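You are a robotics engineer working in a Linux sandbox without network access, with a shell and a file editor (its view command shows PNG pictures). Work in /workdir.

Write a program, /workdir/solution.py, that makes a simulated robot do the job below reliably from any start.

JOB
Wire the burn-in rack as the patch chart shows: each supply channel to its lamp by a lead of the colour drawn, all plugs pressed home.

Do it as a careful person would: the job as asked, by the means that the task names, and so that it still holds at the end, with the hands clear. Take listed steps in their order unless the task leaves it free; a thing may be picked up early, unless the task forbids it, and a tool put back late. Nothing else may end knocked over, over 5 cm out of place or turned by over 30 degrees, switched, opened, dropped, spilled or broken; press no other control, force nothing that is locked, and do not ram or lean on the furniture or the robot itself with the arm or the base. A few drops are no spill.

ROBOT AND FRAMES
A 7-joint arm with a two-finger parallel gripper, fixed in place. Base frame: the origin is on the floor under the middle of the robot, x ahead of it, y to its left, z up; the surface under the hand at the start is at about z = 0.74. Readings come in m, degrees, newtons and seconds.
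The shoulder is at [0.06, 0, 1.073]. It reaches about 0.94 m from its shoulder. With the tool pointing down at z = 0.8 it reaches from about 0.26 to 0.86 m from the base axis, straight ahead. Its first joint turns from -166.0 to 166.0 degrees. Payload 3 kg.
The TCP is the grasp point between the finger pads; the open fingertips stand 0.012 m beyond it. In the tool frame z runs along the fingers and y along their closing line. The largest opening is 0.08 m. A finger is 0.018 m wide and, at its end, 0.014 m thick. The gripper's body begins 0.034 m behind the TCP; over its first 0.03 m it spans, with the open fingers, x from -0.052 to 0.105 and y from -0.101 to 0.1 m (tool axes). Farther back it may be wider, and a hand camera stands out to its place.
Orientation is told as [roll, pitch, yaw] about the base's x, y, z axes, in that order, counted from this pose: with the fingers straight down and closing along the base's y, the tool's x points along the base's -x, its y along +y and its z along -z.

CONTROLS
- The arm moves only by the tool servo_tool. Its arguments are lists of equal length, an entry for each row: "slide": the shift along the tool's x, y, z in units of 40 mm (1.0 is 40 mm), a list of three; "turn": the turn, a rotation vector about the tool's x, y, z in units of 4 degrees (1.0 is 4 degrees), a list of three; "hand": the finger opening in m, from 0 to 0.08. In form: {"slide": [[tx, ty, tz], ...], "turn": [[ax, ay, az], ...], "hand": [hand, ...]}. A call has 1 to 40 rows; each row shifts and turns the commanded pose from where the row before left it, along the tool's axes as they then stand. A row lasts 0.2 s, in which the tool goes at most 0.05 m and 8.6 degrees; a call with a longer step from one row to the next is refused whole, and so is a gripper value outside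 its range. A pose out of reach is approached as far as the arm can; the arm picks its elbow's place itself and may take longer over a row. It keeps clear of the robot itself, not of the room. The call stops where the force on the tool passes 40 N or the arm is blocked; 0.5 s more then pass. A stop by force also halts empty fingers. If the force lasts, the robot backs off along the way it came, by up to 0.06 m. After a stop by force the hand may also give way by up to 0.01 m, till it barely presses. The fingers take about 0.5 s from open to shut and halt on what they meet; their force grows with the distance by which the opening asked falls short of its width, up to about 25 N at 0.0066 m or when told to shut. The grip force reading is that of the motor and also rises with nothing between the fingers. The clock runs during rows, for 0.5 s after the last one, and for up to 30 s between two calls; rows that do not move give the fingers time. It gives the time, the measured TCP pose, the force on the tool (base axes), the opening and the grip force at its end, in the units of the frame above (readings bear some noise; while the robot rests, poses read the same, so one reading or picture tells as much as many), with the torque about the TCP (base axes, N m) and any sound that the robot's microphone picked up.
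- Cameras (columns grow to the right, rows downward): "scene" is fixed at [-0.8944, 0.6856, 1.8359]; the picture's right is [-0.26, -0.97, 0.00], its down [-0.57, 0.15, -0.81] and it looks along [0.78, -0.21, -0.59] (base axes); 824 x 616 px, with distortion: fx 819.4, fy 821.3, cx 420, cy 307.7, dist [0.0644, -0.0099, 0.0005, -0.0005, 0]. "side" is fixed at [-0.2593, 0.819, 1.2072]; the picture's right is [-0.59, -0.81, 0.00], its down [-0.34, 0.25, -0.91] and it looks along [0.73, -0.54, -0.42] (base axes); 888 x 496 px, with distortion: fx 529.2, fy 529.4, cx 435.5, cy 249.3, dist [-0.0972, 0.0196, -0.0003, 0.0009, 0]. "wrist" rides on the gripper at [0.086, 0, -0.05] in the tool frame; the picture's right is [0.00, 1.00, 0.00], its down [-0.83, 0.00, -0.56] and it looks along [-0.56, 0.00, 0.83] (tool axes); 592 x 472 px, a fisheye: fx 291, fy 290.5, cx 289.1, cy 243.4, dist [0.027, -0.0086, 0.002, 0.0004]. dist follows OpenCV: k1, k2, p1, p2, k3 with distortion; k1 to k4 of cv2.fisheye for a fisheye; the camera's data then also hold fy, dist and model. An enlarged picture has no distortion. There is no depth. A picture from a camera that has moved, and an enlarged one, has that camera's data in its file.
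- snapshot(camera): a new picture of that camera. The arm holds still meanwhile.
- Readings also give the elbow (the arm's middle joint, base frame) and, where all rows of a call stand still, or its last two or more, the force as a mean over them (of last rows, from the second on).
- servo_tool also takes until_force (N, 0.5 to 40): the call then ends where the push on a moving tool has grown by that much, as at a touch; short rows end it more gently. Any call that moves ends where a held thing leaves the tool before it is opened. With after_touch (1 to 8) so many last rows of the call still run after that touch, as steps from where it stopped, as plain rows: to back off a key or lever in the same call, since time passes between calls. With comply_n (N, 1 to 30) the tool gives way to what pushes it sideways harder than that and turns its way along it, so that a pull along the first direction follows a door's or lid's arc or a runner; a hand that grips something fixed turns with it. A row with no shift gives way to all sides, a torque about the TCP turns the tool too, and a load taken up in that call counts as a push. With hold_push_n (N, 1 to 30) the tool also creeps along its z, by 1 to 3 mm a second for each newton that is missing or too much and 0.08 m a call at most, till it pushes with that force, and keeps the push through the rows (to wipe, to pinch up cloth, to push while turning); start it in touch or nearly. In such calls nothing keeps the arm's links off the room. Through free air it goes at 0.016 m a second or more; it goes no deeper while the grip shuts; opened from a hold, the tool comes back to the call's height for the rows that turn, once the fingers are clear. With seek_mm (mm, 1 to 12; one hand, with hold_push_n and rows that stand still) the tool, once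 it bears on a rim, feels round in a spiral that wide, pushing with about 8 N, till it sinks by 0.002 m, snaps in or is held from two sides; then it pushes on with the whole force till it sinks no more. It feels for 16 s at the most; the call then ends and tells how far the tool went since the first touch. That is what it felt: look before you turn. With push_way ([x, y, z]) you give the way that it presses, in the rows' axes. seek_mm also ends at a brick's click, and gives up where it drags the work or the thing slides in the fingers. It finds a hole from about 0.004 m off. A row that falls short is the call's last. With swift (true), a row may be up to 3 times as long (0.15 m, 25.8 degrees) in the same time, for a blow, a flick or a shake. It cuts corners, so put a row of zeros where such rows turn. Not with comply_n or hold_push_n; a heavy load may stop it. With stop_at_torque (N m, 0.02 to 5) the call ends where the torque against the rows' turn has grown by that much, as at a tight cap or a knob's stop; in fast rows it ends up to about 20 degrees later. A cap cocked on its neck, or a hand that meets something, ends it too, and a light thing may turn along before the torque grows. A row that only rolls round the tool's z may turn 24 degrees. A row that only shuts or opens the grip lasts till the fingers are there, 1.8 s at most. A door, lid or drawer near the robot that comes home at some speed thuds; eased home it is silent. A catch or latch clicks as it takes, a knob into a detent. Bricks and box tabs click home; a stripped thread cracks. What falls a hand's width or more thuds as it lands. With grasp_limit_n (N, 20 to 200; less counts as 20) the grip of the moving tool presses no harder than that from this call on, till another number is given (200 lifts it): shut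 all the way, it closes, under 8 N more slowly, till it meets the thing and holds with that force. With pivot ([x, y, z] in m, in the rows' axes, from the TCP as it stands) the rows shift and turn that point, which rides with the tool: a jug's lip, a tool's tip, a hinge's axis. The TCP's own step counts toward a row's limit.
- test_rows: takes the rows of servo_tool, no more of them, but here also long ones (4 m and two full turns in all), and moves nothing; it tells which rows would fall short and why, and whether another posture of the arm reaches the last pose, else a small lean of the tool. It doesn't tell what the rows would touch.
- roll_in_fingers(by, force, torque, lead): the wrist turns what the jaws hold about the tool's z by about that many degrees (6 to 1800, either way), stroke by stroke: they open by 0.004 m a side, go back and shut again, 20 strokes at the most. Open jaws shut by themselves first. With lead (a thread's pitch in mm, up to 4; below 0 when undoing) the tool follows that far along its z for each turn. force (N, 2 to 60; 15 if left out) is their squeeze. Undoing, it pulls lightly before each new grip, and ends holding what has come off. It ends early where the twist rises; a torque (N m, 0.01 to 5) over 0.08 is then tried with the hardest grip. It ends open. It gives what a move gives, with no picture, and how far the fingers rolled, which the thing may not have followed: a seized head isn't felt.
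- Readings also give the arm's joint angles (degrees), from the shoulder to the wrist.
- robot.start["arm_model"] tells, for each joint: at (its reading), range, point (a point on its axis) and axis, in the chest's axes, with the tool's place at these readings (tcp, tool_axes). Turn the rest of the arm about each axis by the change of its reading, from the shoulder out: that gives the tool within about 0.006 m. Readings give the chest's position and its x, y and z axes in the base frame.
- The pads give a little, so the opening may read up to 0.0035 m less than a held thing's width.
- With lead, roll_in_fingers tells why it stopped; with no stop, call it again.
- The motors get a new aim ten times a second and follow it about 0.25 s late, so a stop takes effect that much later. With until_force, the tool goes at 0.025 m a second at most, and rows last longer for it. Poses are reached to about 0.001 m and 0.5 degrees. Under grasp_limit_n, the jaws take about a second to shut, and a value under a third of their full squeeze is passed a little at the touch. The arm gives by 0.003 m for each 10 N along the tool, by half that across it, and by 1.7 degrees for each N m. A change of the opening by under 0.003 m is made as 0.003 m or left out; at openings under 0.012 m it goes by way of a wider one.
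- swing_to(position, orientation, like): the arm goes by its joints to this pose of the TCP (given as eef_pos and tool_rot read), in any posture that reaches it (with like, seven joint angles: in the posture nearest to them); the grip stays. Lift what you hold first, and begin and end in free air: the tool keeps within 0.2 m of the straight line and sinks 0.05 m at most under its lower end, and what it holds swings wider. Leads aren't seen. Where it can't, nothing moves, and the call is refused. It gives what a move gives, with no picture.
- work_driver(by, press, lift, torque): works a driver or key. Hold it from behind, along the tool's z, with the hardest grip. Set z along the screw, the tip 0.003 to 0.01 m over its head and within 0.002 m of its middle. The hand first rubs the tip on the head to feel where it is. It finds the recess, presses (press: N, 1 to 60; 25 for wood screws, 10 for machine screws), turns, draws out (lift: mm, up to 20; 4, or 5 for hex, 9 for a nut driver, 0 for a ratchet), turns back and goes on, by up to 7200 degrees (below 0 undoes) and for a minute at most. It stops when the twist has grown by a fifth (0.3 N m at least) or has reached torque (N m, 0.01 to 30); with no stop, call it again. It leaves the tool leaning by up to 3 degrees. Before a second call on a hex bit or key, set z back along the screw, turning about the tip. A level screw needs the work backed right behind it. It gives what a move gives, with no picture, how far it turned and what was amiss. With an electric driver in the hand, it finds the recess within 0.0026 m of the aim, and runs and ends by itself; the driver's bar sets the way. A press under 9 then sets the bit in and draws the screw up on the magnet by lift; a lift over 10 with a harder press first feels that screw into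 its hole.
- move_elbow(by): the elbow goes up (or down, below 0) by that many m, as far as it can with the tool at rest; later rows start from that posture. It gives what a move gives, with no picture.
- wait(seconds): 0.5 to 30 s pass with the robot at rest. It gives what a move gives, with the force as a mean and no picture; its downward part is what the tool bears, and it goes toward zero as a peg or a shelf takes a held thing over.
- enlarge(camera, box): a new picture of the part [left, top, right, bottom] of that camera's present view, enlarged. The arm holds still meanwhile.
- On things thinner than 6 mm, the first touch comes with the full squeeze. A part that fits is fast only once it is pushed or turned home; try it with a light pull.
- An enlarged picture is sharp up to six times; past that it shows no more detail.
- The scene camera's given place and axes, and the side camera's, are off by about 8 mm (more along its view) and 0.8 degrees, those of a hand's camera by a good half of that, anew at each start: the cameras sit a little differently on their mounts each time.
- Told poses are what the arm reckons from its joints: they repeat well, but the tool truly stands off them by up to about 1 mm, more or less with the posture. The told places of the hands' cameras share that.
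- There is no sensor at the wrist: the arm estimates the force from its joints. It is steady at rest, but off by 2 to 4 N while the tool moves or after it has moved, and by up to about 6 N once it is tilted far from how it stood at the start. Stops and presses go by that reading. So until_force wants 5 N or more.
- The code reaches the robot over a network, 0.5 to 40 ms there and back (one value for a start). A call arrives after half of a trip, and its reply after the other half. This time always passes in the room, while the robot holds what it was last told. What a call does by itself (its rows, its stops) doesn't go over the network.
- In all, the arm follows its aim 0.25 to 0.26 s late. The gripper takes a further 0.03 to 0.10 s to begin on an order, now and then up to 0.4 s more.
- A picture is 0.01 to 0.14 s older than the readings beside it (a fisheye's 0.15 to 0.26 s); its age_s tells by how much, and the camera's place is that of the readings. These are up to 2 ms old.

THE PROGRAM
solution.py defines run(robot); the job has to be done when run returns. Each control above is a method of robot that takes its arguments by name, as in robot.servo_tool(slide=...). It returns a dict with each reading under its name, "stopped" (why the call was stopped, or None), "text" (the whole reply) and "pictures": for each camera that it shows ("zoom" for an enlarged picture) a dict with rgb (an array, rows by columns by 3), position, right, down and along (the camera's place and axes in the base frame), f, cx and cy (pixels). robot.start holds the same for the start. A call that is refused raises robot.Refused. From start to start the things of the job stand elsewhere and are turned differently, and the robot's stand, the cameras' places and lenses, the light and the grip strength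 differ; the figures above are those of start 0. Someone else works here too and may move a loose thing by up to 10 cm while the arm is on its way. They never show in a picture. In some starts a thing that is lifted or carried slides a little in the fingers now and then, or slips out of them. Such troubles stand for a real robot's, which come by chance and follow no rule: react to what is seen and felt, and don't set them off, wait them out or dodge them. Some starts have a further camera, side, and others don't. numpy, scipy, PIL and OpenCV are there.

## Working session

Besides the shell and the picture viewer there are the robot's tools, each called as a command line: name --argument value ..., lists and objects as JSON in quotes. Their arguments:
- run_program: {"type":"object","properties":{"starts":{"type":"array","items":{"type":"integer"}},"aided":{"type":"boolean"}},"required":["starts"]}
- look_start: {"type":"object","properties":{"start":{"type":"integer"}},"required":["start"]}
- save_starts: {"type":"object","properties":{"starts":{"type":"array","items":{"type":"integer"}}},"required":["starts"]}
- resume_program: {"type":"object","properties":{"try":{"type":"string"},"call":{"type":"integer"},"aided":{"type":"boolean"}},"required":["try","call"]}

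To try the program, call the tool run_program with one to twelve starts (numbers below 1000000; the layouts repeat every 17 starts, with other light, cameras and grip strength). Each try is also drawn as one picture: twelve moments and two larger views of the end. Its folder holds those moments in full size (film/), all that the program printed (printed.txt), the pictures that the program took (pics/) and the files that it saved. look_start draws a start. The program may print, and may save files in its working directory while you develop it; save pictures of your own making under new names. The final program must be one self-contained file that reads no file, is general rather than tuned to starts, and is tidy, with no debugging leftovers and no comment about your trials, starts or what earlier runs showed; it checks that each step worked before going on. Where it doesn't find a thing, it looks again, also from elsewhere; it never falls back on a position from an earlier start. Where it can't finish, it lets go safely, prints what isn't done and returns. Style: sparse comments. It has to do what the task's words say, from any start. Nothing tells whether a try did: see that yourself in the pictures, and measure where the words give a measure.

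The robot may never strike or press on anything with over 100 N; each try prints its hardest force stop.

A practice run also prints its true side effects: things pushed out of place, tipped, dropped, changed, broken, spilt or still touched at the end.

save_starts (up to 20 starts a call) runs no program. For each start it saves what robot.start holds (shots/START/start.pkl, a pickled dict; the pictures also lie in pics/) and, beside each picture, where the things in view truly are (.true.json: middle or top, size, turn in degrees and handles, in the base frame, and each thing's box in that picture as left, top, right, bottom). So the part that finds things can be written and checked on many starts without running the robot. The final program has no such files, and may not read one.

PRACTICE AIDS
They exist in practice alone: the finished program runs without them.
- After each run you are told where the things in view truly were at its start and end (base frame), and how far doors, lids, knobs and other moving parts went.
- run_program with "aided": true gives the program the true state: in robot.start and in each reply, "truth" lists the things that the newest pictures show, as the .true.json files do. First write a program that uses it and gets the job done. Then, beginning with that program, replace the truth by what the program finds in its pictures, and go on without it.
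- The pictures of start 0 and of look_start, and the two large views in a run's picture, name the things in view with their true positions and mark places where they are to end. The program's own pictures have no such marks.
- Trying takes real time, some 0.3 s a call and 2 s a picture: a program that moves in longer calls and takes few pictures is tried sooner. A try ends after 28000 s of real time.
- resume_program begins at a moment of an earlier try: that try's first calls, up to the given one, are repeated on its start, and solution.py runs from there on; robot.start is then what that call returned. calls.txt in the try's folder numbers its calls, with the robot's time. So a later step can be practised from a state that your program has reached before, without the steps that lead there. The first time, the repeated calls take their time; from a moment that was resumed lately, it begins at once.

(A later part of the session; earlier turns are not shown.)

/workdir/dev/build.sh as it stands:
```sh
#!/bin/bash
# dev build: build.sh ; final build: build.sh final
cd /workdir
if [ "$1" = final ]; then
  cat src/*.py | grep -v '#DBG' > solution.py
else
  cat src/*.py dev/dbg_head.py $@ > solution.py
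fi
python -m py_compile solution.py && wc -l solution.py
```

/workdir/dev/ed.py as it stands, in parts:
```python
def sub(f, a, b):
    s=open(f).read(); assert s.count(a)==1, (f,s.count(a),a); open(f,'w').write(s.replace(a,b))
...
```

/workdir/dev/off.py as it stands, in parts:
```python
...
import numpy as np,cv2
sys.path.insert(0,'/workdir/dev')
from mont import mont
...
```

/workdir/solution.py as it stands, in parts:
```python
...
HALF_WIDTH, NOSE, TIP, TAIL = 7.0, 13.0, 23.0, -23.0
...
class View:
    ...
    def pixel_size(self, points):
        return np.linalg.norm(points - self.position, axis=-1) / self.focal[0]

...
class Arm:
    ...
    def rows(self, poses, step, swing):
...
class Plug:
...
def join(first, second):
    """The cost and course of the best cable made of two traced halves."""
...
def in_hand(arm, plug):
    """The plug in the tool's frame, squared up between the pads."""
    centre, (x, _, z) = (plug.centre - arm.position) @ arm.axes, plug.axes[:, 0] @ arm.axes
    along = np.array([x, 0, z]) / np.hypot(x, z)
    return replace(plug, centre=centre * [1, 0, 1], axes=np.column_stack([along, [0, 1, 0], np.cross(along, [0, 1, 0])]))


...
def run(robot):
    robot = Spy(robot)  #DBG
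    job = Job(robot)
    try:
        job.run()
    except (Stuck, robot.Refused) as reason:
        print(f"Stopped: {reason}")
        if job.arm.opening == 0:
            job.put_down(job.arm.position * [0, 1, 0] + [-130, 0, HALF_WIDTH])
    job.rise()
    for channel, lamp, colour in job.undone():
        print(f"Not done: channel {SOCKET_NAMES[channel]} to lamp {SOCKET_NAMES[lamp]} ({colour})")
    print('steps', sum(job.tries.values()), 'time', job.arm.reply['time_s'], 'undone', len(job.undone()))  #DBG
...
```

```bash
cd /workdir; cp -r src bak/src_017; dev/build.sh final; awk 'length>120{print FILENAME":"FNR": "length": "$0}' solution.py; grep -n "dbg\|Spy\|truth\|open(" solution.py; python -m pyflakes solution.py 2>&1 | head; python -m pycodestyle --max-line-length=120 solution.py 2>&1 | head -30; for f in src/*.py; do echo "$f: first=[$(head -1 $f | cut -c1-30)] last=[$(tail -1 $f | cut -c1-30)] last2=[$(tail -2 $f | head -1| cut -c1-30)]"; done; cat dev/ed.py
```

```text
1462 solution.py
solution.py:629: 133:     return [Plug(colour, level[rows[i], columns[i]], turns[k], score=match[i, k] + 0.1 / view.pixel_size(level[rows[i], columns[i]]))
solution.py:656: 121: BENDS = np.array([b for b in itertools.product((-0.4, -0.24, -0.1, 0, 0.1, 0.24, 0.4), repeat=2) if np.hypot(*b) < 0.45])
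solution.py:818: 124:     grid = grid[(grid[:, 0] < -2) & (np.abs((grid - plug.centre) @ plug.axes) > (NOSE, HALF_WIDTH, HALF_WIDTH)).any(axis=1)]
solution.py:962: 121:     return replace(plug, centre=centre * [1, 0, 1], axes=np.column_stack([along, [0, 1, 0], np.cross(along, [0, 1, 0])]))
solution.py:1150: 121:             cost += under * max(abs(after[i] - before[i]) - 90, 0) / 2 * sum(np.exp(-((j - k) / 22) ** 2) for k in loose)
python3.13: No module named pyflakes
python3.13: No module named pycodestyle
src/a_core.py: first=["""Wire a burn-in rack as its ] last=[] last2=[]
src/b_rack.py: first=[# The rack and its chart] last=[] last2=[]
src/c_leads.py: first=[# Plugs and cables] last=[            for i, j in zip(*l] last2=[    return [Lead(list(best[i][]
src/d_hand.py: first=[# Taking hold of a lead] last=[    return None] last2=[        return in_hand(arm, re]
src/e_plan.py: first=[] last=[            yield Drag(Grasp(h] last2=[        if can_stand(arm, hold]
src/f_job.py: first=[] last=[    print('steps', sum(job.tri] last2=[        print(f"Not done: chan]
def sub(f, a, b):
    s=open(f).read(); assert s.count(a)==1, (f,s.count(a),a); open(f,'w').write(s.replace(a,b))
def between(f, a, b, new):
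    s=open(f).read(); i=s.index(a); j=s.index(b,i) if b else len(s); open(f,'w').write(s[:i]+new+s[j:])
A,B,C,D,P,E=['/workdir/src/'+n+'.py' for n in ('a_core','b_rack','c_leads','d_hand','e_plan','f_job')]
```

```bash
cd /workdir; cat > /tmp/tidy.py <<'EOF'
import sys; sys.path.insert(0,'/workdir/dev')
from ed import *
sub(C, """    return [Plug(colour, level[rows[i], columns[i]], turns[k], score=match[i, k] + 0.1 / view.pixel_size(level[rows[i], columns[i]]))
            for i, k in zip(*np.nonzero(match > 0.6))]
""", """    places = level[rows, columns]
    return [Plug(colour, places[i], turns[k], score=match[i, k] + 0.1 / view.pixel_size(places[i]))
            for i, k in zip(*np.nonzero(match > 0.6))]
""")
sub(C, """BENDS = np.array([b for b in itertools.product((-0.4, -0.24, -0.1, 0, 0.1, 0.24, 0.4), repeat=2) if np.hypot(*b) < 0.45])
""", """BENDS = np.array([bend for bend in itertools.product((-0.4, -0.24, -0.1, 0, 0.1, 0.24, 0.4), repeat=2)
                  if np.hypot(*bend) < 0.45])
""")
sub(D, """    grid = grid[(grid[:, 0] < -2) & (np.abs((grid - plug.centre) @ plug.axes) > (NOSE, HALF_WIDTH, HALF_WIDTH)).any(axis=1)]
""", """    outside = (np.abs((grid - plug.centre) @ plug.axes) > (NOSE, HALF_WIDTH, HALF_WIDTH)).any(axis=1)
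    grid = grid[outside & (grid[:, 0] < -2)]
""")
sub(D, """    along = np.array([x, 0, z]) / np.hypot(x, z)
    return replace(plug, centre=centre * [1, 0, 1], axes=np.column_stack([along, [0, 1, 0], np.cross(along, [0, 1, 0])]))
""", """    along, across = np.array([x, 0, z]) / np.hypot(x, z), [0, 1, 0]
    return replace(plug, centre=centre * [1, 0, 1], axes=np.column_stack([along, across, np.cross(along, across)]))
""")
sub(P, """            cost += under * max(abs(after[i] - before[i]) - 90, 0) / 2 * sum(np.exp(-((j - k) / 22) ** 2) for k in loose)
""", """            near_loose_end = sum(np.exp(-((j - k) / 22) ** 2) for k in loose)
            cost += under * max(abs(after[i] - before[i]) - 90, 0) / 2 * near_loose_end
""")
for f in (A,B,C,D,P,E):
    s=open(f).read().strip('\n')+'\n'
    open(f,'w').write(s + ('' if f==E else '\n\n'))
EOF
python /tmp/tidy.py; dev/build.sh final; awk 'length>120{print FNR": "length": "$0}' solution.py
python - <<'EOF'
import ast,re,collections
s=open('/workdir/solution.py').read(); t=ast.parse(s)
uses=collections.Counter()
for n in ast.walk(t):
    if isinstance(n,ast.Name) and isinstance(n.ctx,ast.Load): uses[n.id]+=1
    if isinstance(n,ast.Attribute) and isinstance(n.ctx,ast.Load): uses[n.attr]+=1
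defs=set()
for n in ast.walk(t):
    if isinstance(n,(ast.FunctionDef,ast.ClassDef)): defs.add(n.name)
    if isinstance(n,ast.Name) and isinstance(n.ctx,ast.Store): defs.add(n.id)
    if isinstance(n,ast.Attribute) and isinstance(n.ctx,ast.Store): defs.add(n.attr)
    if isinstance(n,(ast.Import,ast.ImportFrom)): defs|={a.asname or a.name for a in n.names}
print('unused globals', [d for d in defs if not uses[d]])
for f in ast.walk(t):
    if isinstance(f,ast.FunctionDef):
        st={n.id for n in ast.walk(f) if isinstance(n,ast.Name) and isinstance(n.ctx,ast.Store)}|{a.arg for a in f.args.args}
        ld={n.id for n in ast.walk(f) if isinstance(n,ast.Name) and isinstance(n.ctx,ast.Load)}
        u=st-ld-{'_','self'}
        if u: print(f.name,u)
print([ (i,l) for i,l in enumerate(s.split('\n'),1) if l!=l.rstrip()])
print('triple blanks', [s[:m.start()].count('\n') for m in re.finditer(r'\n\n\n\n',s)])
print('\n'.join(l for l in s.split('\n') if '#' in l))
EOF
```

```text
1468 solution.py
unused globals ['_', '__init__']
[]
triple blanks []
WRIST_BEHIND, WRIST_OFFSET, WRIST_REACH = 207.0, 88.0, 695.0  # any farther out, the elbow locks
# A plug, measured from the middle of its body toward the pin.
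TILT = 14.0  # keeps the hand off the lamps and its camera off the bench
        if rest and np.linalg.norm(self.force) < 5:  # in free air, what is left over is drift of the aim
# The rack and its chart
# Plugs and cables
    axes: np.ndarray  # x points along the pin
    ends: list  # its two plugs, the one for the left socket first
    sockets: list  # where they belong
# Taking hold of a lead
GRIP_AT, LOW_GRIP, HIGH_GRIP = -3.0, 9.0, 12.3  # the TCP along a plug and over its axis
STAND_OFF = 14.0  # from the pin to the panel while the plug is lined up
TRAVEL_Z = 72.0  # the fingertips clear the cables that are plugged in
    landing: np.ndarray  # where the fingers come down, to slide from there
    stiff = (points[:, 0] > -62) & (points[:, 2] > 28)  # plugs in their sockets, and the cable just behind them
            margin = 0.0 if shift[0] > 0 and not shift[1] else 6.0  # but for its heel, a fingertip rides over cables
# Plugging in
# The order of the work. Points on the bench are complex numbers here.
# Dragging a lead free
    place: np.ndarray  # where the tool goes with it
# The job
ONE_CABLE = 3.3  # the fingers stay wider than this if they have caught a second one
PROUD, PROUD_IF_PRESSED, PROUD_FROM_AFAR = 0.9, 1.6, 3.0  # how far a plug may be seen to stand out beyond the rest
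```

```bash
cd /workdir; python - <<'EOF'
import sys; sys.path.insert(0,'/workdir/dev')
from ed import *
sub(E, "except (Stuck, robot.Refused) as reason:", "except (Stuck, robot.Refused, ValueError) as reason:")
EOF
dev/build.sh final; tail -30 solution.py; python - <<'EOF'
import random
random.seed(5)
used=set(range(0,100))|{17003,34004,51005,68007,85008,102009,119010,136011,153013,170015,187016}
order=list(range(17)); random.shuffle(order)
out=[random.randrange(6,58000)*17+k for k in order]
print(out,[o%17 for o in out])
EOF
```

```text
1468 solution.py
        held = grip_seated(self.arm, plug)
        if held:
            press_home(self.arm, held, plug.socket)
            self.presses[plug.socket] += 1
            withdraw(self.arm)

    def replug(self, lead, plug, socket):
        """Pull a plug out and put it where it belongs, if that socket is free."""
        arm = self.arm
        held = grip_seated(arm, plug)
        if held and arm.go(arm.aim - [25, 0, 0], step=2):
            self.presses.clear()
            unhook(arm)
            free = all(other is plug or other.socket != socket for other in self.plugged)
            self.deliver(lead, plug, socket, free and held)
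        elif held:
            withdraw(arm)


def run(robot):
    job = Job(robot)
    try:
        job.run()
    except (Stuck, robot.Refused, ValueError) as reason:
        print(f"Stopped: {reason}")
        if job.arm.opening == 0:
            job.put_down(job.arm.position * [0, 1, 0] + [-130, 0, HALF_WIDTH])
    job.rise()
    for channel, lamp, colour in job.undone():
        print(f"Not done: channel {SOCKET_NAMES[channel]} to lamp {SOCKET_NAMES[lamp]} ({colour})")
[967654, 274807, 424307, 605903, 113697, 639532, 277887, 14708, 814715, 241553, 454834, 311484, 202959, 966550, 853208, 433987, 177913] [14, 2, 4, 6, 1, 9, 5, 3, 7, 0, 16, 10, 13, 15, 12, 11, 8]
```

run_program --starts '[967654,274807,424307,605903,113697,639532,277887,14708,814715,241553,454834,311484]' --aided false

```text
start 967654: the program ran to its end; ended at 710 s after 381 calls; force stops 0; side effects: none; picture: runs/018_start967654/film.png
truly, at the start (base frame, m): red patch lead middle [0.171, 0.661, 0.743]; red plug middle [0.229, 0.775, 0.747], turned -41.0 degrees; red plug middle [0.275, 0.734, 0.747], turned -41.0 degrees; blue patch lead middle [0.23, 0.541, 0.743]; blue plug middle [0.319, 0.633, 0.747], turned -58.0 degrees; blue plug middle [0.352, 0.58, 0.747], turned -58.0 degrees; yellow patch lead middle [0.4, 0.388, 0.743]; yellow plug middle [0.401, 0.516, 0.747], turned -14.0 degrees; yellow plug middle [0.461, 0.501, 0.747], turned -14.0 degrees; yellow patch lead middle [0.477, 0.304, 0.743]; yellow plug middle [0.499, 0.43, 0.747], turned -24.0 degrees; yellow plug middle [0.555, 0.405, 0.747], turned -24.0 degrees; red patch lead middle [0.566, 0.21, 0.743]; red plug middle [0.581, 0.314, 0.747], turned -43.0 degrees; red plug middle [0.657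, 0.323, 0.747], turned -26.0 degrees; blue patch lead middle [0.601, 0.178, 0.745]
truly, at the end (base frame, m): red patch lead middle [0.331, 0.589, 0.76]; red plug middle [0.353, 0.734, 0.782], turned -45.0 degrees; red plug middle [0.476, 0.611, 0.782], turned -45.0 degrees; blue patch lead middle [0.331, 0.619, 0.758]; blue plug middle [0.293, 0.795, 0.782], turned -45.0 degrees; blue plug middle [0.506, 0.581, 0.782], turned -45.0 degrees; yellow patch lead middle [0.41, 0.516, 0.761]; yellow plug middle [0.413, 0.674, 0.782], turned -45.0 degrees; yellow plug middle [0.565, 0.522, 0.782], turned -45.0 degrees; yellow patch lead middle [0.538, 0.39, 0.76]; yellow plug middle [0.536, 0.551, 0.782], turned -45.0 degrees; yellow plug middle [0.688, 0.399, 0.782], turned -45.0 degrees; red patch lead middle [0.632, 0.317, 0.762]; red plug middle [0.595, 0.492, 0.782], turned -45.0 degrees; red plug middle [0.809, 0.278, 0.782], turned -45.0 degrees; blue patch lead middle [0.601, 0.32, 0.761]

start 274807: the program ran to its end; ended at 717 s after 384 calls; force stops 0; side effects: none; picture: runs/018_start274807/film.png
truly, at the start (base frame, m): red patch lead middle [0.043, 0.608, 0.743]; red plug middle [0.139, 0.693, 0.747], turned -63.0 degrees; red plug middle [0.167, 0.637, 0.747], turned -63.0 degrees; blue patch lead middle [0.205, 0.447, 0.744]; blue plug middle [0.304, 0.544, 0.747], turned -56.0 degrees; blue plug middle [0.317, 0.48, 0.747], turned -53.0 degrees; yellow patch lead middle [0.259, 0.494, 0.743]; yellow plug middle [0.344, 0.588, 0.747], turned -56.0 degrees; yellow plug middle [0.38, 0.537, 0.747], turned -56.0 degrees; yellow patch lead middle [0.393, 0.323, 0.743]; yellow plug middle [0.408, 0.45, 0.747],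 turned -21.0 degrees; yellow plug middle [0.466, 0.428, 0.747], turned -21.0 degrees; red patch lead middle [0.49, 0.242, 0.744]; red plug middle [0.553, 0.362, 0.747], turned -40.0 degrees; red plug middle [0.588, 0.309, 0.747], turned -38.0 degrees; blue patch lead middle [0.56, 0.185, 0.744]
truly, at the end (base frame, m): red patch lead middle [0.264, 0.586, 0.76]; red plug middle [0.282, 0.735, 0.782], turned -45.0 degrees; red plug middle [0.406, 0.611, 0.782], turned -45.0 degrees; blue patch lead middle [0.26, 0.619, 0.76]; blue plug middle [0.222, 0.795, 0.782], turned -45.0 degrees; blue plug middle [0.435, 0.581, 0.782], turned -45.0 degrees; yellow patch lead middle [0.337, 0.519, 0.761]; yellow plug middle [0.342, 0.674, 0.782], turned -45.0 degrees; yellow plug middle [0.495, 0.522, 0.782], turned -45.0 degrees; yellow patch lead middle [0.459, 0.397, 0.759]; yellow plug middle [0.465, 0.551, 0.782], turned -45.0 degrees; yellow plug middle [0.618, 0.399, 0.782], turned -45.0 degrees; red patch lead middle [0.564, 0.316, 0.76]; red plug middle [0.525, 0.492, 0.782], turned -45.0 degrees; red plug middle [0.738, 0.278, 0.782], turned -45.0 degrees; blue patch lead middle [0.529, 0.32, 0.76]

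start 424307: the program ran to its end; ended at 771 s after 410 calls; force stops 0; side effects: none; picture: runs/018_start424307/film.png
truly, at the start (base frame, m): red patch lead middle [0.159, 0.404, 0.743]; red plug middle [0.237, 0.505, 0.747], turned -52.0 degrees; red plug middle [0.276, 0.456, 0.747], turned -52.0 degrees; blue patch lead middle [0.279, 0.356, 0.743]; blue plug middle [0.352, 0.461, 0.747], turned -49.0 degrees; blue plug middle [0.393, 0.415, 0.747], turned -49.0 degrees; yellow patch lead middle [0.348, 0.25, 0.743]; yellow plug middle [0.442, 0.338, 0.747], turned -61.0 degrees; yellow plug middle [0.472, 0.283, 0.747], turned -61.0 degrees; yellow patch lead middle [0.481, 0.085, 0.744]; yellow plug middle [0.511, 0.212, 0.747], turned -28.0 degrees; yellow plug middle [0.558, 0.178, 0.747], turned -21.0 degrees; red patch lead middle [0.58, 0.075, 0.744]; red plug middle [0.639, 0.189, 0.747], turned -42.0 degrees; red plug middle [0.685, 0.147, 0.747], turned -43.0 degrees; blue patch lead middle [0.587, -0.007, 0.746]
truly, at the end (base frame, m): red patch lead middle [0.329, 0.379, 0.76]; red plug middle [0.353, 0.522, 0.782], turned -45.0 degrees; red plug middle [0.476, 0.399, 0.782], turned -45.0 degrees; blue patch lead middle [0.331, 0.405, 0.764]; blue plug middle [0.293, 0.582, 0.782], turned -45.0 degrees; blue plug middle [0.506, 0.369, 0.782], turned -45.0 degrees; yellow patch lead middle [0.412, 0.304, 0.759]; yellow plug middle [0.413, 0.462, 0.782], turned -45.0 degrees; yellow plug middle [0.565, 0.309, 0.782], turned -45.0 degrees; yellow patch lead middle [0.532, 0.182, 0.759]; yellow plug middle [0.536, 0.339, 0.782], turned -45.0 degrees; yellow plug middle [0.688, 0.186, 0.781], turned -45.0 degrees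; red patch lead middle [0.632, 0.104, 0.765]; red plug middle [0.595, 0.28, 0.782], turned -45.0 degrees; red plug middle [0.809, 0.066, 0.782], turned -45.0 degrees; blue patch lead middle [0.607, 0.102, 0.758]

start 605903: the program ran to its end; ended at 774 s after 409 calls; force stops 0; side effects: none; picture: runs/018_start605903/film.png
truly, at the start (base frame, m): red patch lead middle [0.089, 0.596, 0.744]; red plug middle [0.137, 0.714, 0.747], turned -34.0 degrees; red plug middle [0.187, 0.678, 0.747], turned -39.0 degrees; blue patch lead middle [0.181, 0.571, 0.743]; blue plug middle [0.299, 0.62, 0.747], turned -81.0 degrees; blue plug middle [0.309, 0.559, 0.747], turned -82.0 degrees; yellow patch lead middle [0.327, 0.416, 0.743]; yellow plug middle [0.366, 0.537, 0.747], turned -32.0 degrees; yellow plug middle [0.419, 0.504, 0.747], turned -32.0 degrees; yellow patch lead middle [0.43, 0.33, 0.744]; yellow plug middle [0.479, 0.449, 0.747], turned -34.0 degrees; yellow plug middle [0.527, 0.411, 0.747], turned -40.0 degrees; red patch lead middle [0.468, 0.242, 0.744]; red plug middle [0.54, 0.345, 0.747], turned -47.0 degrees; red plug middle [0.584, 0.299, 0.747], turned -47.0 degrees; blue patch lead middle [0.555, 0.149, 0.743]
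truly, at the end (base frame, m): red patch lead middle [0.263, 0.587, 0.759]; red plug middle [0.282, 0.734, 0.782], turned -45.0 degrees; red plug middle [0.406, 0.611, 0.782], turned -45.0 degrees; blue patch lead middle [0.259, 0.62, 0.76]; blue plug middle [0.222, 0.794, 0.781], turned -45.0 degrees; blue plug middle [0.435, 0.581, 0.782], turned -45.0 degrees; yellow patch lead middle [0.339, 0.517, 0.76]; yellow plug middle [0.342, 0.674, 0.782], turned -45.0 degrees; yellow plug middle [0.495, 0.522, 0.782], turned -45.0 degrees; yellow patch lead middle [0.465, 0.391, 0.76]; yellow plug middle [0.465, 0.551, 0.782], turned -45.0 degrees; yellow plug middle [0.618, 0.399, 0.782], turned -45.0 degrees; red patch lead middle [0.558, 0.322, 0.78]; red plug middle [0.524, 0.492, 0.782], turned 147.0 degrees; red plug middle [0.738, 0.278, 0.782], turned -45.0 degrees; blue patch lead middle [0.537, 0.326, 0.773]

start 113697: the program ran to its end; ended at 712 s after 385 calls; force stops 0; side effects: none; picture: runs/018_start113697/film.png
truly, at the start (base frame, m): red patch lead middle [0.266, 0.449, 0.744]; red plug middle [0.254, 0.578, 0.747], turned -8.0 degrees; red plug middle [0.314, 0.565, 0.747], turned -9.0 degrees; blue patch lead middle [0.264, 0.4, 0.745]; blue plug middle [0.325, 0.512, 0.747], turned -35.0 degrees; blue plug middle [0.371, 0.471, 0.747], turned -45.0 degrees; yellow patch lead middle [0.317, 0.322, 0.743]; yellow plug middle [0.433, 0.379, 0.747], turned -67.0 degrees; yellow plug middle [0.442, 0.321, 0.747], turned -80.0 degrees; yellow patch lead middle [0.427, 0.229, 0.765]; yellow plug middle [0.509, 0.312, 0.747], turned -18.0 degrees; yellow plug middle [0.548, 0.269, 0.747], turned 15.0 degrees;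 red patch lead middle [0.471, 0.141, 0.743]; red plug middle [0.577, 0.211, 0.747], turned -67.0 degrees; red plug middle [0.598, 0.155, 0.747], turned -71.0 degrees; blue patch lead middle [0.607, 0.052, 0.743]
truly, at the end (base frame, m): red patch lead middle [0.335, 0.444, 0.76]; red plug middle [0.353, 0.593, 0.782], turned -45.0 degrees; red plug middle [0.476, 0.469, 0.782], turned -45.0 degrees; blue patch lead middle [0.335, 0.475, 0.759]; blue plug middle [0.293, 0.653, 0.782], turned -44.0 degrees; blue plug middle [0.506, 0.439, 0.782], turned -44.0 degrees; yellow patch lead middle [0.411, 0.375, 0.759]; yellow plug middle [0.413, 0.533, 0.782], turned -45.0 degrees; yellow plug middle [0.565, 0.38, 0.782], turned -45.0 degrees; yellow patch lead middle [0.53, 0.257, 0.762]; yellow plug middle [0.536, 0.41, 0.782], turned -45.0 degrees; yellow plug middle [0.688, 0.257, 0.782], turned -136.0 degrees; red patch lead middle [0.629, 0.177, 0.766]; red plug middle [0.595, 0.351, 0.782], turned -45.0 degrees; red plug middle [0.809, 0.137, 0.782], turned -45.0 degrees; blue patch lead middle [0.616, 0.165, 0.761]

start 639532: the program ran to its end; ended at 719 s after 385 calls; force stops 0; side effects: none; picture: runs/018_start639532/film.png
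truly, at the start (base frame, m): red patch lead middle [0.143, 0.513, 0.743]; red plug middle [0.235, 0.601, 0.747], turned -60.0 degrees; red plug middle [0.266, 0.547, 0.747], turned -60.0 degrees; blue patch lead middle [0.252, 0.471, 0.744]; blue plug middle [0.341, 0.563, 0.747], turned -57.0 degrees; blue plug middle [0.372, 0.509, 0.747], turned -60.0 degrees; yellow patch lead middle [0.29, 0.379, 0.744]; yellow plug middle [0.403, 0.437, 0.747], turned -75.0 degrees; yellow plug middle [0.418, 0.377, 0.747], turned -77.0 degrees; yellow patch lead middle [0.454, 0.168, 0.744]; yellow plug middle [0.45, 0.297, 0.747], turned -13.0 degrees; yellow plug middle [0.511, 0.28, 0.747], turned -10.0 degrees; red patch lead middle [0.54, 0.153, 0.743]; red plug middle [0.594, 0.267, 0.747], turned -37.0 degrees; red plug middle [0.644, 0.23, 0.747], turned -40.0 degrees; blue patch lead middle [0.671, 0.058, 0.743]
truly, at the end (base frame, m): red patch lead middle [0.335, 0.445, 0.76]; red plug middle [0.353, 0.593, 0.782], turned -45.0 degrees; red plug middle [0.476, 0.469, 0.782], turned -45.0 degrees; blue patch lead middle [0.335, 0.477, 0.758]; blue plug middle [0.293, 0.653, 0.782], turned -45.0 degrees; blue plug middle [0.506, 0.44, 0.782], turned -45.0 degrees; yellow patch lead middle [0.408, 0.377, 0.76]; yellow plug middle [0.413, 0.533, 0.782], turned -45.0 degrees; yellow plug middle [0.565, 0.38, 0.782], turned -45.0 degrees; yellow patch lead middle [0.53, 0.255, 0.76]; yellow plug middle [0.536, 0.41, 0.782], turned -45.0 degrees; yellow plug middle [0.689, 0.257, 0.782], turned -45.0 degrees; red patch lead middle [0.633, 0.175, 0.763]; red plug middle [0.595, 0.35, 0.782], turned -45.0 degrees; red plug middle [0.809, 0.137, 0.782], turned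 -45.0 degrees; blue patch lead middle [0.605, 0.175, 0.758]

start 277887: the program ran to its end; ended at 717 s after 387 calls; force stops 0; side effects: none; picture: runs/018_start277887/film.png
truly, at the start (base frame, m): red patch lead middle [0.304, 0.465, 0.743]; red plug middle [0.305, 0.593, 0.747], turned -15.0 degrees; red plug middle [0.365, 0.578, 0.747], turned -15.0 degrees; blue patch lead middle [0.395, 0.263, 0.745]; blue plug middle [0.431, 0.383, 0.747], turned -33.0 degrees; blue plug middle [0.487, 0.356, 0.747], turned -30.0 degrees; yellow patch lead middle [0.44, 0.314, 0.743]; yellow plug middle [0.529, 0.405, 0.747], turned -59.0 degrees; yellow plug middle [0.562, 0.353, 0.747], turned -58.0 degrees; yellow patch lead middle [0.536, 0.211, 0.743]; yellow plug middle [0.614, 0.311, 0.747], turned -51.0 degrees; yellow plug middle [0.652, 0.263, 0.747], turned -55.0 degrees; red patch lead middle [0.54, 0.09, 0.743]; red plug middle [0.558, 0.225, 0.747], turned -15.0 degrees; red plug middle [0.608, 0.187, 0.747], turned -19.0 degrees; blue patch lead middle [0.666, 0.075, 0.743]
truly, at the end (base frame, m): red patch lead middle [0.404, 0.446, 0.76]; red plug middle [0.423, 0.593, 0.782], turned -45.0 degrees; red plug middle [0.547, 0.469, 0.782], turned -45.0 degrees; blue patch lead middle [0.401, 0.478, 0.761]; blue plug middle [0.363, 0.653, 0.782], turned -45.0 degrees; blue plug middle [0.577, 0.44, 0.782], turned -45.0 degrees; yellow patch lead middle [0.481, 0.375, 0.759]; yellow plug middle [0.484, 0.533, 0.782], turned -45.0 degrees; yellow plug middle [0.636, 0.38, 0.782], turned -45.0 degrees; yellow patch lead middle [0.601, 0.255, 0.76]; yellow plug middle [0.607, 0.41, 0.782], turned -45.0 degrees; yellow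 plug middle [0.759, 0.257, 0.782], turned -45.0 degrees; red patch lead middle [0.703, 0.176, 0.762]; red plug middle [0.666, 0.35, 0.782], turned -45.0 degrees; red plug middle [0.879, 0.137, 0.782], turned -45.0 degrees; blue patch lead middle [0.67, 0.18, 0.76]

start 14708: the program ran to its end; ended at 713 s after 382 calls; force stops 0; side effects: none; picture: runs/018_start14708/film.png
truly, at the start (base frame, m): red patch lead middle [0.184, 0.585, 0.743]; red plug middle [0.226, 0.706, 0.747], turned -33.0 degrees; red plug middle [0.278, 0.672, 0.747], turned -33.0 degrees; blue patch lead middle [0.305, 0.424, 0.744]; blue plug middle [0.306, 0.552, 0.747], turned -13.0 degrees; blue plug middle [0.366, 0.536, 0.747], turned -18.0 degrees; yellow patch lead middle [0.366, 0.338, 0.744]; yellow plug middle [0.429, 0.447, 0.747], turned -43.0 degrees; yellow plug middle [0.475, 0.405, 0.747], turned -44.0 degrees; yellow patch lead middle [0.443, 0.261, 0.743]; yellow plug middle [0.529, 0.355, 0.747], turned -56.0 degrees; yellow plug middle [0.563, 0.303, 0.747], turned -56.0 degrees; red patch lead middle [0.546, 0.239, 0.743]; red plug middle [0.652, 0.32, 0.747], turned -84.0 degrees; red plug middle [0.658, 0.258, 0.747], turned -84.0 degrees; blue patch lead middle [0.597, 0.031, 0.743]
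truly, at the end (base frame, m): red patch lead middle [0.334, 0.516, 0.76]; red plug middle [0.353, 0.664, 0.782], turned -45.0 degrees; red plug middle [0.476, 0.54, 0.782], turned -45.0 degrees; blue patch lead middle [0.332, 0.548, 0.759]; blue plug middle [0.293, 0.724, 0.782], turned -45.0 degrees; blue plug middle [0.506, 0.51, 0.782], turned -44.0 degrees; yellow patch lead middle [0.407, 0.449, 0.759]; yellow plug middle [0.413, 0.604, 0.782], turned -45.0 degrees; yellow plug middle [0.565, 0.451, 0.782], turned -45.0 degrees; yellow patch lead middle [0.53, 0.326, 0.76]; yellow plug middle [0.536, 0.481, 0.782], turned -45.0 degrees; yellow plug middle [0.689, 0.328, 0.782], turned -45.0 degrees; red patch lead middle [0.635, 0.243, 0.764]; red plug middle [0.595, 0.421, 0.782], turned -45.0 degrees; red plug middle [0.809, 0.208, 0.782], turned -45.0 degrees; blue patch lead middle [0.608, 0.242, 0.76]

start 814715: the program ran to its end; ended at 775 s after 390 calls; force stops 0; side effects: none; picture: runs/018_start814715/film.png
truly, at the start (base frame, m): red patch lead middle [0.023, 0.545, 0.743]; red plug middle [0.115, 0.633, 0.747], turned -60.0 degrees; red plug middle [0.146, 0.58, 0.747], turned -60.0 degrees; blue patch lead middle [0.176, 0.373, 0.743]; blue plug middle [0.188, 0.5, 0.747], turned -20.0 degrees; blue plug middle [0.247, 0.479, 0.747], turned -20.0 degrees; yellow patch lead middle [0.225, 0.41, 0.747]; yellow plug middle [0.308, 0.506, 0.747], turned -57.0 degrees; yellow plug middle [0.342, 0.454, 0.747], turned -57.0 degrees; yellow patch lead middle [0.355, 0.225, 0.743]; yellow plug middle [0.411, 0.339, 0.747], turned -40.0 degrees; yellow plug middle [0.458, 0.299, 0.747], turned -40.0 degrees;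 red patch lead middle [0.464, 0.141, 0.744]; red plug middle [0.514, 0.259, 0.747], turned -38.0 degrees; red plug middle [0.563, 0.221, 0.747], turned -38.0 degrees; blue patch lead middle [0.439, 0.037, 0.743]
truly, at the end (base frame, m): red patch lead middle [0.223, 0.485, 0.761]; red plug middle [0.247, 0.628, 0.782], turned -45.0 degrees; red plug middle [0.37, 0.505, 0.782], turned -45.0 degrees; blue patch lead middle [0.226, 0.51, 0.766]; blue plug middle [0.186, 0.688, 0.782], turned -45.0 degrees; blue plug middle [0.4, 0.475, 0.782], turned -45.0 degrees; yellow patch lead middle [0.306, 0.41, 0.762]; yellow plug middle [0.307, 0.568, 0.782], turned -45.0 degrees; yellow plug middle [0.459, 0.416, 0.782], turned -45.0 degrees; yellow patch lead middle [0.425, 0.29, 0.759]; yellow plug middle [0.43, 0.445, 0.782], turned -45.0 degrees; yellow plug middle [0.582, 0.293, 0.782], turned -45.0 degrees; red patch lead middle [0.527, 0.207, 0.765]; red plug middle [0.49, 0.385, 0.782], turned -41.0 degrees; red plug middle [0.703, 0.172, 0.782], turned -45.0 degrees; blue patch lead middle [0.505, 0.205, 0.759]

start 241553: the program ran to its end; ended at 807 s after 418 calls; force stops 0; side effects: none; picture: runs/018_start241553/film.png
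truly, at the start (base frame, m): red patch lead middle [0.155, 0.42, 0.745]; red plug middle [0.148, 0.552, 0.747], turned -9.0 degrees; red plug middle [0.205, 0.532, 0.747], turned -9.0 degrees; blue patch lead middle [0.214, 0.389, 0.743]; blue plug middle [0.282, 0.497, 0.747], turned -44.0 degrees; blue plug middle [0.325, 0.453, 0.747], turned -46.0 degrees; yellow patch lead middle [0.349, 0.291, 0.744]; yellow plug middle [0.386, 0.415, 0.747], turned -31.0 degrees; yellow plug middle [0.438, 0.381, 0.747], turned -30.0 degrees; yellow patch lead middle [0.412, 0.244, 0.744]; yellow plug middle [0.491, 0.344, 0.747], turned -50.0 degrees; yellow plug middle [0.528, 0.295, 0.747], turned -54.0 degrees; red patch lead middle [0.5, 0.126, 0.744]; red plug middle [0.567, 0.238, 0.747], turned -44.0 degrees; red plug middle [0.603, 0.193, 0.747], turned -46.0 degrees; blue patch lead middle [0.598, 0.093, 0.744]
truly, at the end (base frame, m): red patch lead middle [0.301, 0.479, 0.76]; red plug middle [0.317, 0.628, 0.782], turned -45.0 degrees; red plug middle [0.441, 0.505, 0.782], turned -45.0 degrees; blue patch lead middle [0.295, 0.514, 0.76]; blue plug middle [0.257, 0.689, 0.782], turned -45.0 degrees; blue plug middle [0.471, 0.475, 0.782], turned -45.0 degrees; yellow patch lead middle [0.375, 0.411, 0.759]; yellow plug middle [0.377, 0.568, 0.782], turned -45.0 degrees; yellow plug middle [0.53, 0.415, 0.782], turned -45.0 degrees; yellow patch lead middle [0.5, 0.286, 0.76]; yellow plug middle [0.5, 0.445, 0.782], turned -45.0 degrees; yellow plug middle [0.653, 0.293, 0.782], turned -45.0 degrees; red patch lead middle [0.596, 0.21, 0.765]; red plug middle [0.56, 0.386, 0.782], turned -45.0 degrees; red plug middle [0.773, 0.172, 0.782], turned -45.0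 degrees; blue patch lead middle [0.566, 0.214, 0.759]

start 454834: the program ran to its end; ended at 824 s after 445 calls; force stops 0; side effects: none; picture: runs/018_start454834/film.png
truly, at the start (base frame, m): red patch lead middle [0.246, 0.55, 0.743]; red plug middle [0.292, 0.67, 0.747], turned -35.0 degrees; red plug middle [0.342, 0.634, 0.747], turned -35.0 degrees; blue patch lead middle [0.337, 0.452, 0.743]; blue plug middle [0.371, 0.576, 0.747], turned -29.0 degrees; blue plug middle [0.425, 0.545, 0.747], turned -29.0 degrees; yellow patch lead middle [0.348, 0.335, 0.743]; yellow plug middle [0.429, 0.433, 0.747], turned -54.0 degrees; yellow plug middle [0.466, 0.383, 0.747], turned -54.0 degrees; yellow patch lead middle [0.48, 0.256, 0.744]; yellow plug middle [0.53, 0.373, 0.747], turned -37.0 degrees; yellow plug middle [0.58, 0.336, 0.747], turned -37.0 degrees; red patch lead middle [0.535, 0.191, 0.744]; red plug middle [0.628, 0.279, 0.747], turned -61.0 degrees; red plug middle [0.658, 0.224, 0.747], turned -61.0 degrees; blue patch lead middle [0.704, 0.083, 0.743]
truly, at the end (base frame, m): red patch lead middle [0.33, 0.521, 0.759]; red plug middle [0.353, 0.664, 0.782], turned -45.0 degrees; red plug middle [0.476, 0.54, 0.782], turned -45.0 degrees; blue patch lead middle [0.33, 0.548, 0.763]; blue plug middle [0.293, 0.724, 0.782], turned -45.0 degrees; blue plug middle [0.506, 0.51, 0.782], turned -45.0 degrees; yellow patch lead middle [0.41, 0.446, 0.76]; yellow plug middle [0.413, 0.604, 0.782], turned -45.0 degrees; yellow plug middle [0.565, 0.451, 0.782], turned -45.0 degrees; yellow patch lead middle [0.532, 0.324, 0.76]; yellow plug middle [0.536, 0.481, 0.782], turned -45.0 degrees; yellow plug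 middle [0.689, 0.328, 0.782], turned -45.0 degrees; red patch lead middle [0.631, 0.25, 0.759]; red plug middle [0.595, 0.421, 0.782], turned -45.0 degrees; red plug middle [0.809, 0.208, 0.782], turned -45.0 degrees; blue patch lead middle [0.599, 0.251, 0.76]

start 311484: the program ran to its end; ended at 703 s after 383 calls; force stops 0; side effects: none; picture: runs/018_start311484/film.png
truly, at the start (base frame, m): red patch lead middle [0.101, 0.584, 0.743]; red plug middle [0.216, 0.638, 0.747], turned -79.0 degrees; red plug middle [0.228, 0.577, 0.747], turned -79.0 degrees; blue patch lead middle [0.347, 0.446, 0.743]; blue plug middle [0.345, 0.574, 0.747], turned -13.0 degrees; blue plug middle [0.405, 0.56, 0.747], turned -13.0 degrees; yellow patch lead middle [0.394, 0.335, 0.745]; yellow plug middle [0.423, 0.454, 0.747], turned -28.0 degrees; yellow plug middle [0.48, 0.436, 0.747], turned -31.0 degrees; yellow patch lead middle [0.423, 0.304, 0.743]; yellow plug middle [0.524, 0.384, 0.747], turned -66.0 degrees; yellow plug middle [0.547, 0.326, 0.747], turned -64.0 degrees; red patch lead middle [0.551, 0.221, 0.743]; red plug middle [0.626, 0.324, 0.747], turned -50.0 degrees; red plug middle [0.666, 0.276, 0.747], turned -50.0 degrees; blue patch lead middle [0.631, 0.077, 0.743]
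truly, at the end (base frame, m): red patch lead middle [0.334, 0.516, 0.76]; red plug middle [0.353, 0.664, 0.782], turned -45.0 degrees; red plug middle [0.476, 0.54, 0.781], turned -45.0 degrees; blue patch lead middle [0.33, 0.55, 0.76]; blue plug middle [0.292, 0.724, 0.782], turned -45.0 degrees; blue plug middle [0.506, 0.51, 0.782], turned -45.0 degrees; yellow patch lead middle [0.407, 0.449, 0.759]; yellow plug middle [0.413, 0.604, 0.782], turned -45.0 degrees; yellow plug middle [0.565, 0.451, 0.782], turned -45.0 degrees; yellow patch lead middle [0.531, 0.325, 0.761]; yellow plug middle [0.536, 0.481, 0.782], turned -45.0 degrees; yellow plug middle [0.689, 0.328, 0.782], turned -45.0 degrees; red patch lead middle [0.633, 0.245, 0.763]; red plug middle [0.595, 0.421, 0.782], turned -45.0 degrees; red plug middle [0.809, 0.208, 0.782], turned -45.0 degrees; blue patch lead middle [0.612, 0.241, 0.757]
```

```bash
cd /workdir; for d in runs/018_*; do echo "== $d: $(cat $d/printed.txt | head -5 | cut -c1-300)"; done; ls runs/018_start605903 runs/018_start605903/film; ls runs/018_start605903/pics | tail -12; tail -20 runs/018_start605903/calls.txt | cut -c1-200
```

```text
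== runs/018_start113697: 
== runs/018_start14708: 
== runs/018_start241553: 
== runs/018_start274807: 
== runs/018_start277887: 
== runs/018_start311484: 
== runs/018_start424307: 
== runs/018_start454834: 
== runs/018_start605903: 
== runs/018_start639532: 
== runs/018_start814715: 
== runs/018_start967654: 
runs/018_start605903:
calls.txt
film
film.png
pics
printed.txt
solution.py

runs/018_start605903/film:
00_0s.png
01_25s.png
02_65s.png
03_88s.png
04_129s.png
05_178s.png
06_240s.png
07_315s.png
08_403s.png
09_503s.png
10_621s.png
11_774s.png
442_wrist.json
442_wrist.png
444_wrist.json
444_wrist.png
446_zoom.json
446_zoom.png
448_zoom.json
448_zoom.png
450_zoom.json
450_zoom.png
452_zoom.json
452_zoom.png
390 740.6 s servo_tool
391 741.7 s servo_tool
392 743.5 s servo_tool
393 744.8 s servo_tool
394 745.8 s servo_tool
395 747.9 s servo_tool
396 747.9 s snapshot
397 750.1 s servo_tool
398 750.1 s snapshot
399 752.2 s servo_tool
400 752.2 s snapshot
401 764.5 s servo_tool
402 764.5 s enlarge
403 766.9 s servo_tool
404 766.9 s enlarge
405 768.9 s servo_tool
406 769.0 s enlarge
407 771.3 s servo_tool
408 771.3 s enlarge
409 773.7 s servo_tool
```

View /workdir/runs/018_start605903/film.png

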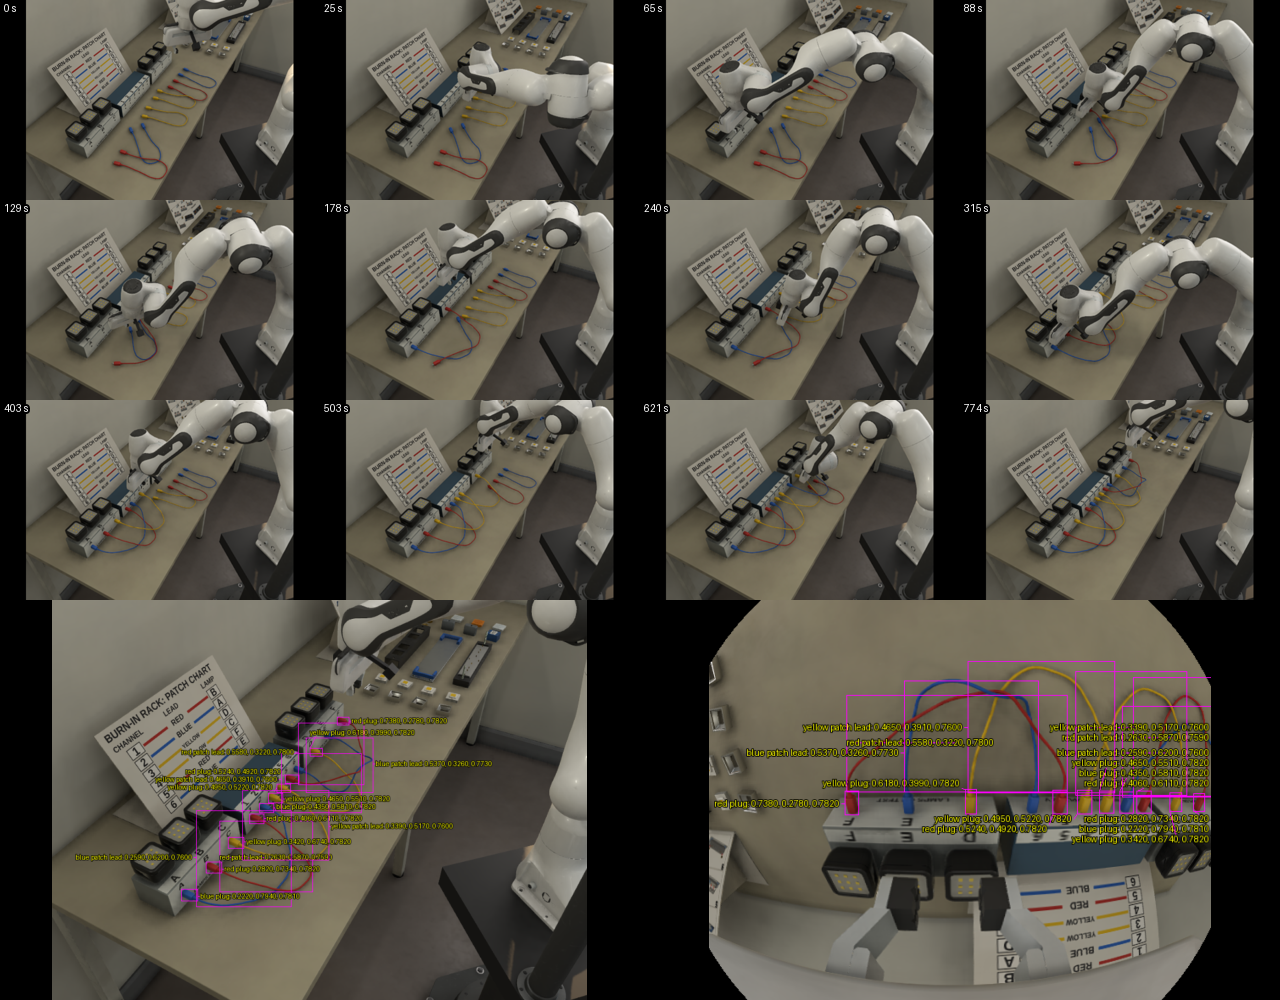

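```bash
cd /workdir; cat > dev/ends.py <<'EOF'
import sys,glob,cv2,numpy as np,os
def row(d):
    z=sorted(glob.glob(d+'/pics/*_zoom.png'),key=lambda p:int(os.path.basename(p).split('_')[0]))[-4:]
    ims=[]
    for p in z[::-1]:
        im=cv2.imread(p); h=150; im=cv2.resize(im,(int(im.shape[1]*h/im.shape[0]),h),interpolation=cv2.INTER_AREA); ims.append(im)
    r=np.hstack(ims); r=cv2.resize(r,(1500,int(r.shape[0]*1500/r.shape[1])))
    cv2.putText(r,d.split('start')[-1],(4,16),0,0.55,(255,255,255),2); return r
ds=sorted(glob.glob('/workdir/runs/'+sys.argv[1]+'*'))
for k in range(0,len(ds),6):
    cv2.imwrite('/tmp/ends_%d.png'%(k//6),np.vstack([row(d) for d in ds[k:k+6]]))
EOF
python dev/ends.py 018; for d in runs/018_*; do echo "$d $(grep -c enlarge $d/calls.txt) enlarge, $(grep -c swing $d/calls.txt) swing"; done
```

```text
runs/018_start113697 20 enlarge, 1 swing
runs/018_start14708 20 enlarge, 1 swing
runs/018_start241553 20 enlarge, 1 swing
runs/018_start274807 20 enlarge, 1 swing
runs/018_start277887 20 enlarge, 1 swing
runs/018_start311484 20 enlarge, 1 swing
runs/018_start424307 24 enlarge, 1 swing
runs/018_start454834 20 enlarge, 1 swing
runs/018_start605903 20 enlarge, 1 swing
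runs/018_start639532 21 enlarge, 1 swing
runs/018_start814715 21 enlarge, 1 swing
runs/018_start967654 20 enlarge, 1 swing
```

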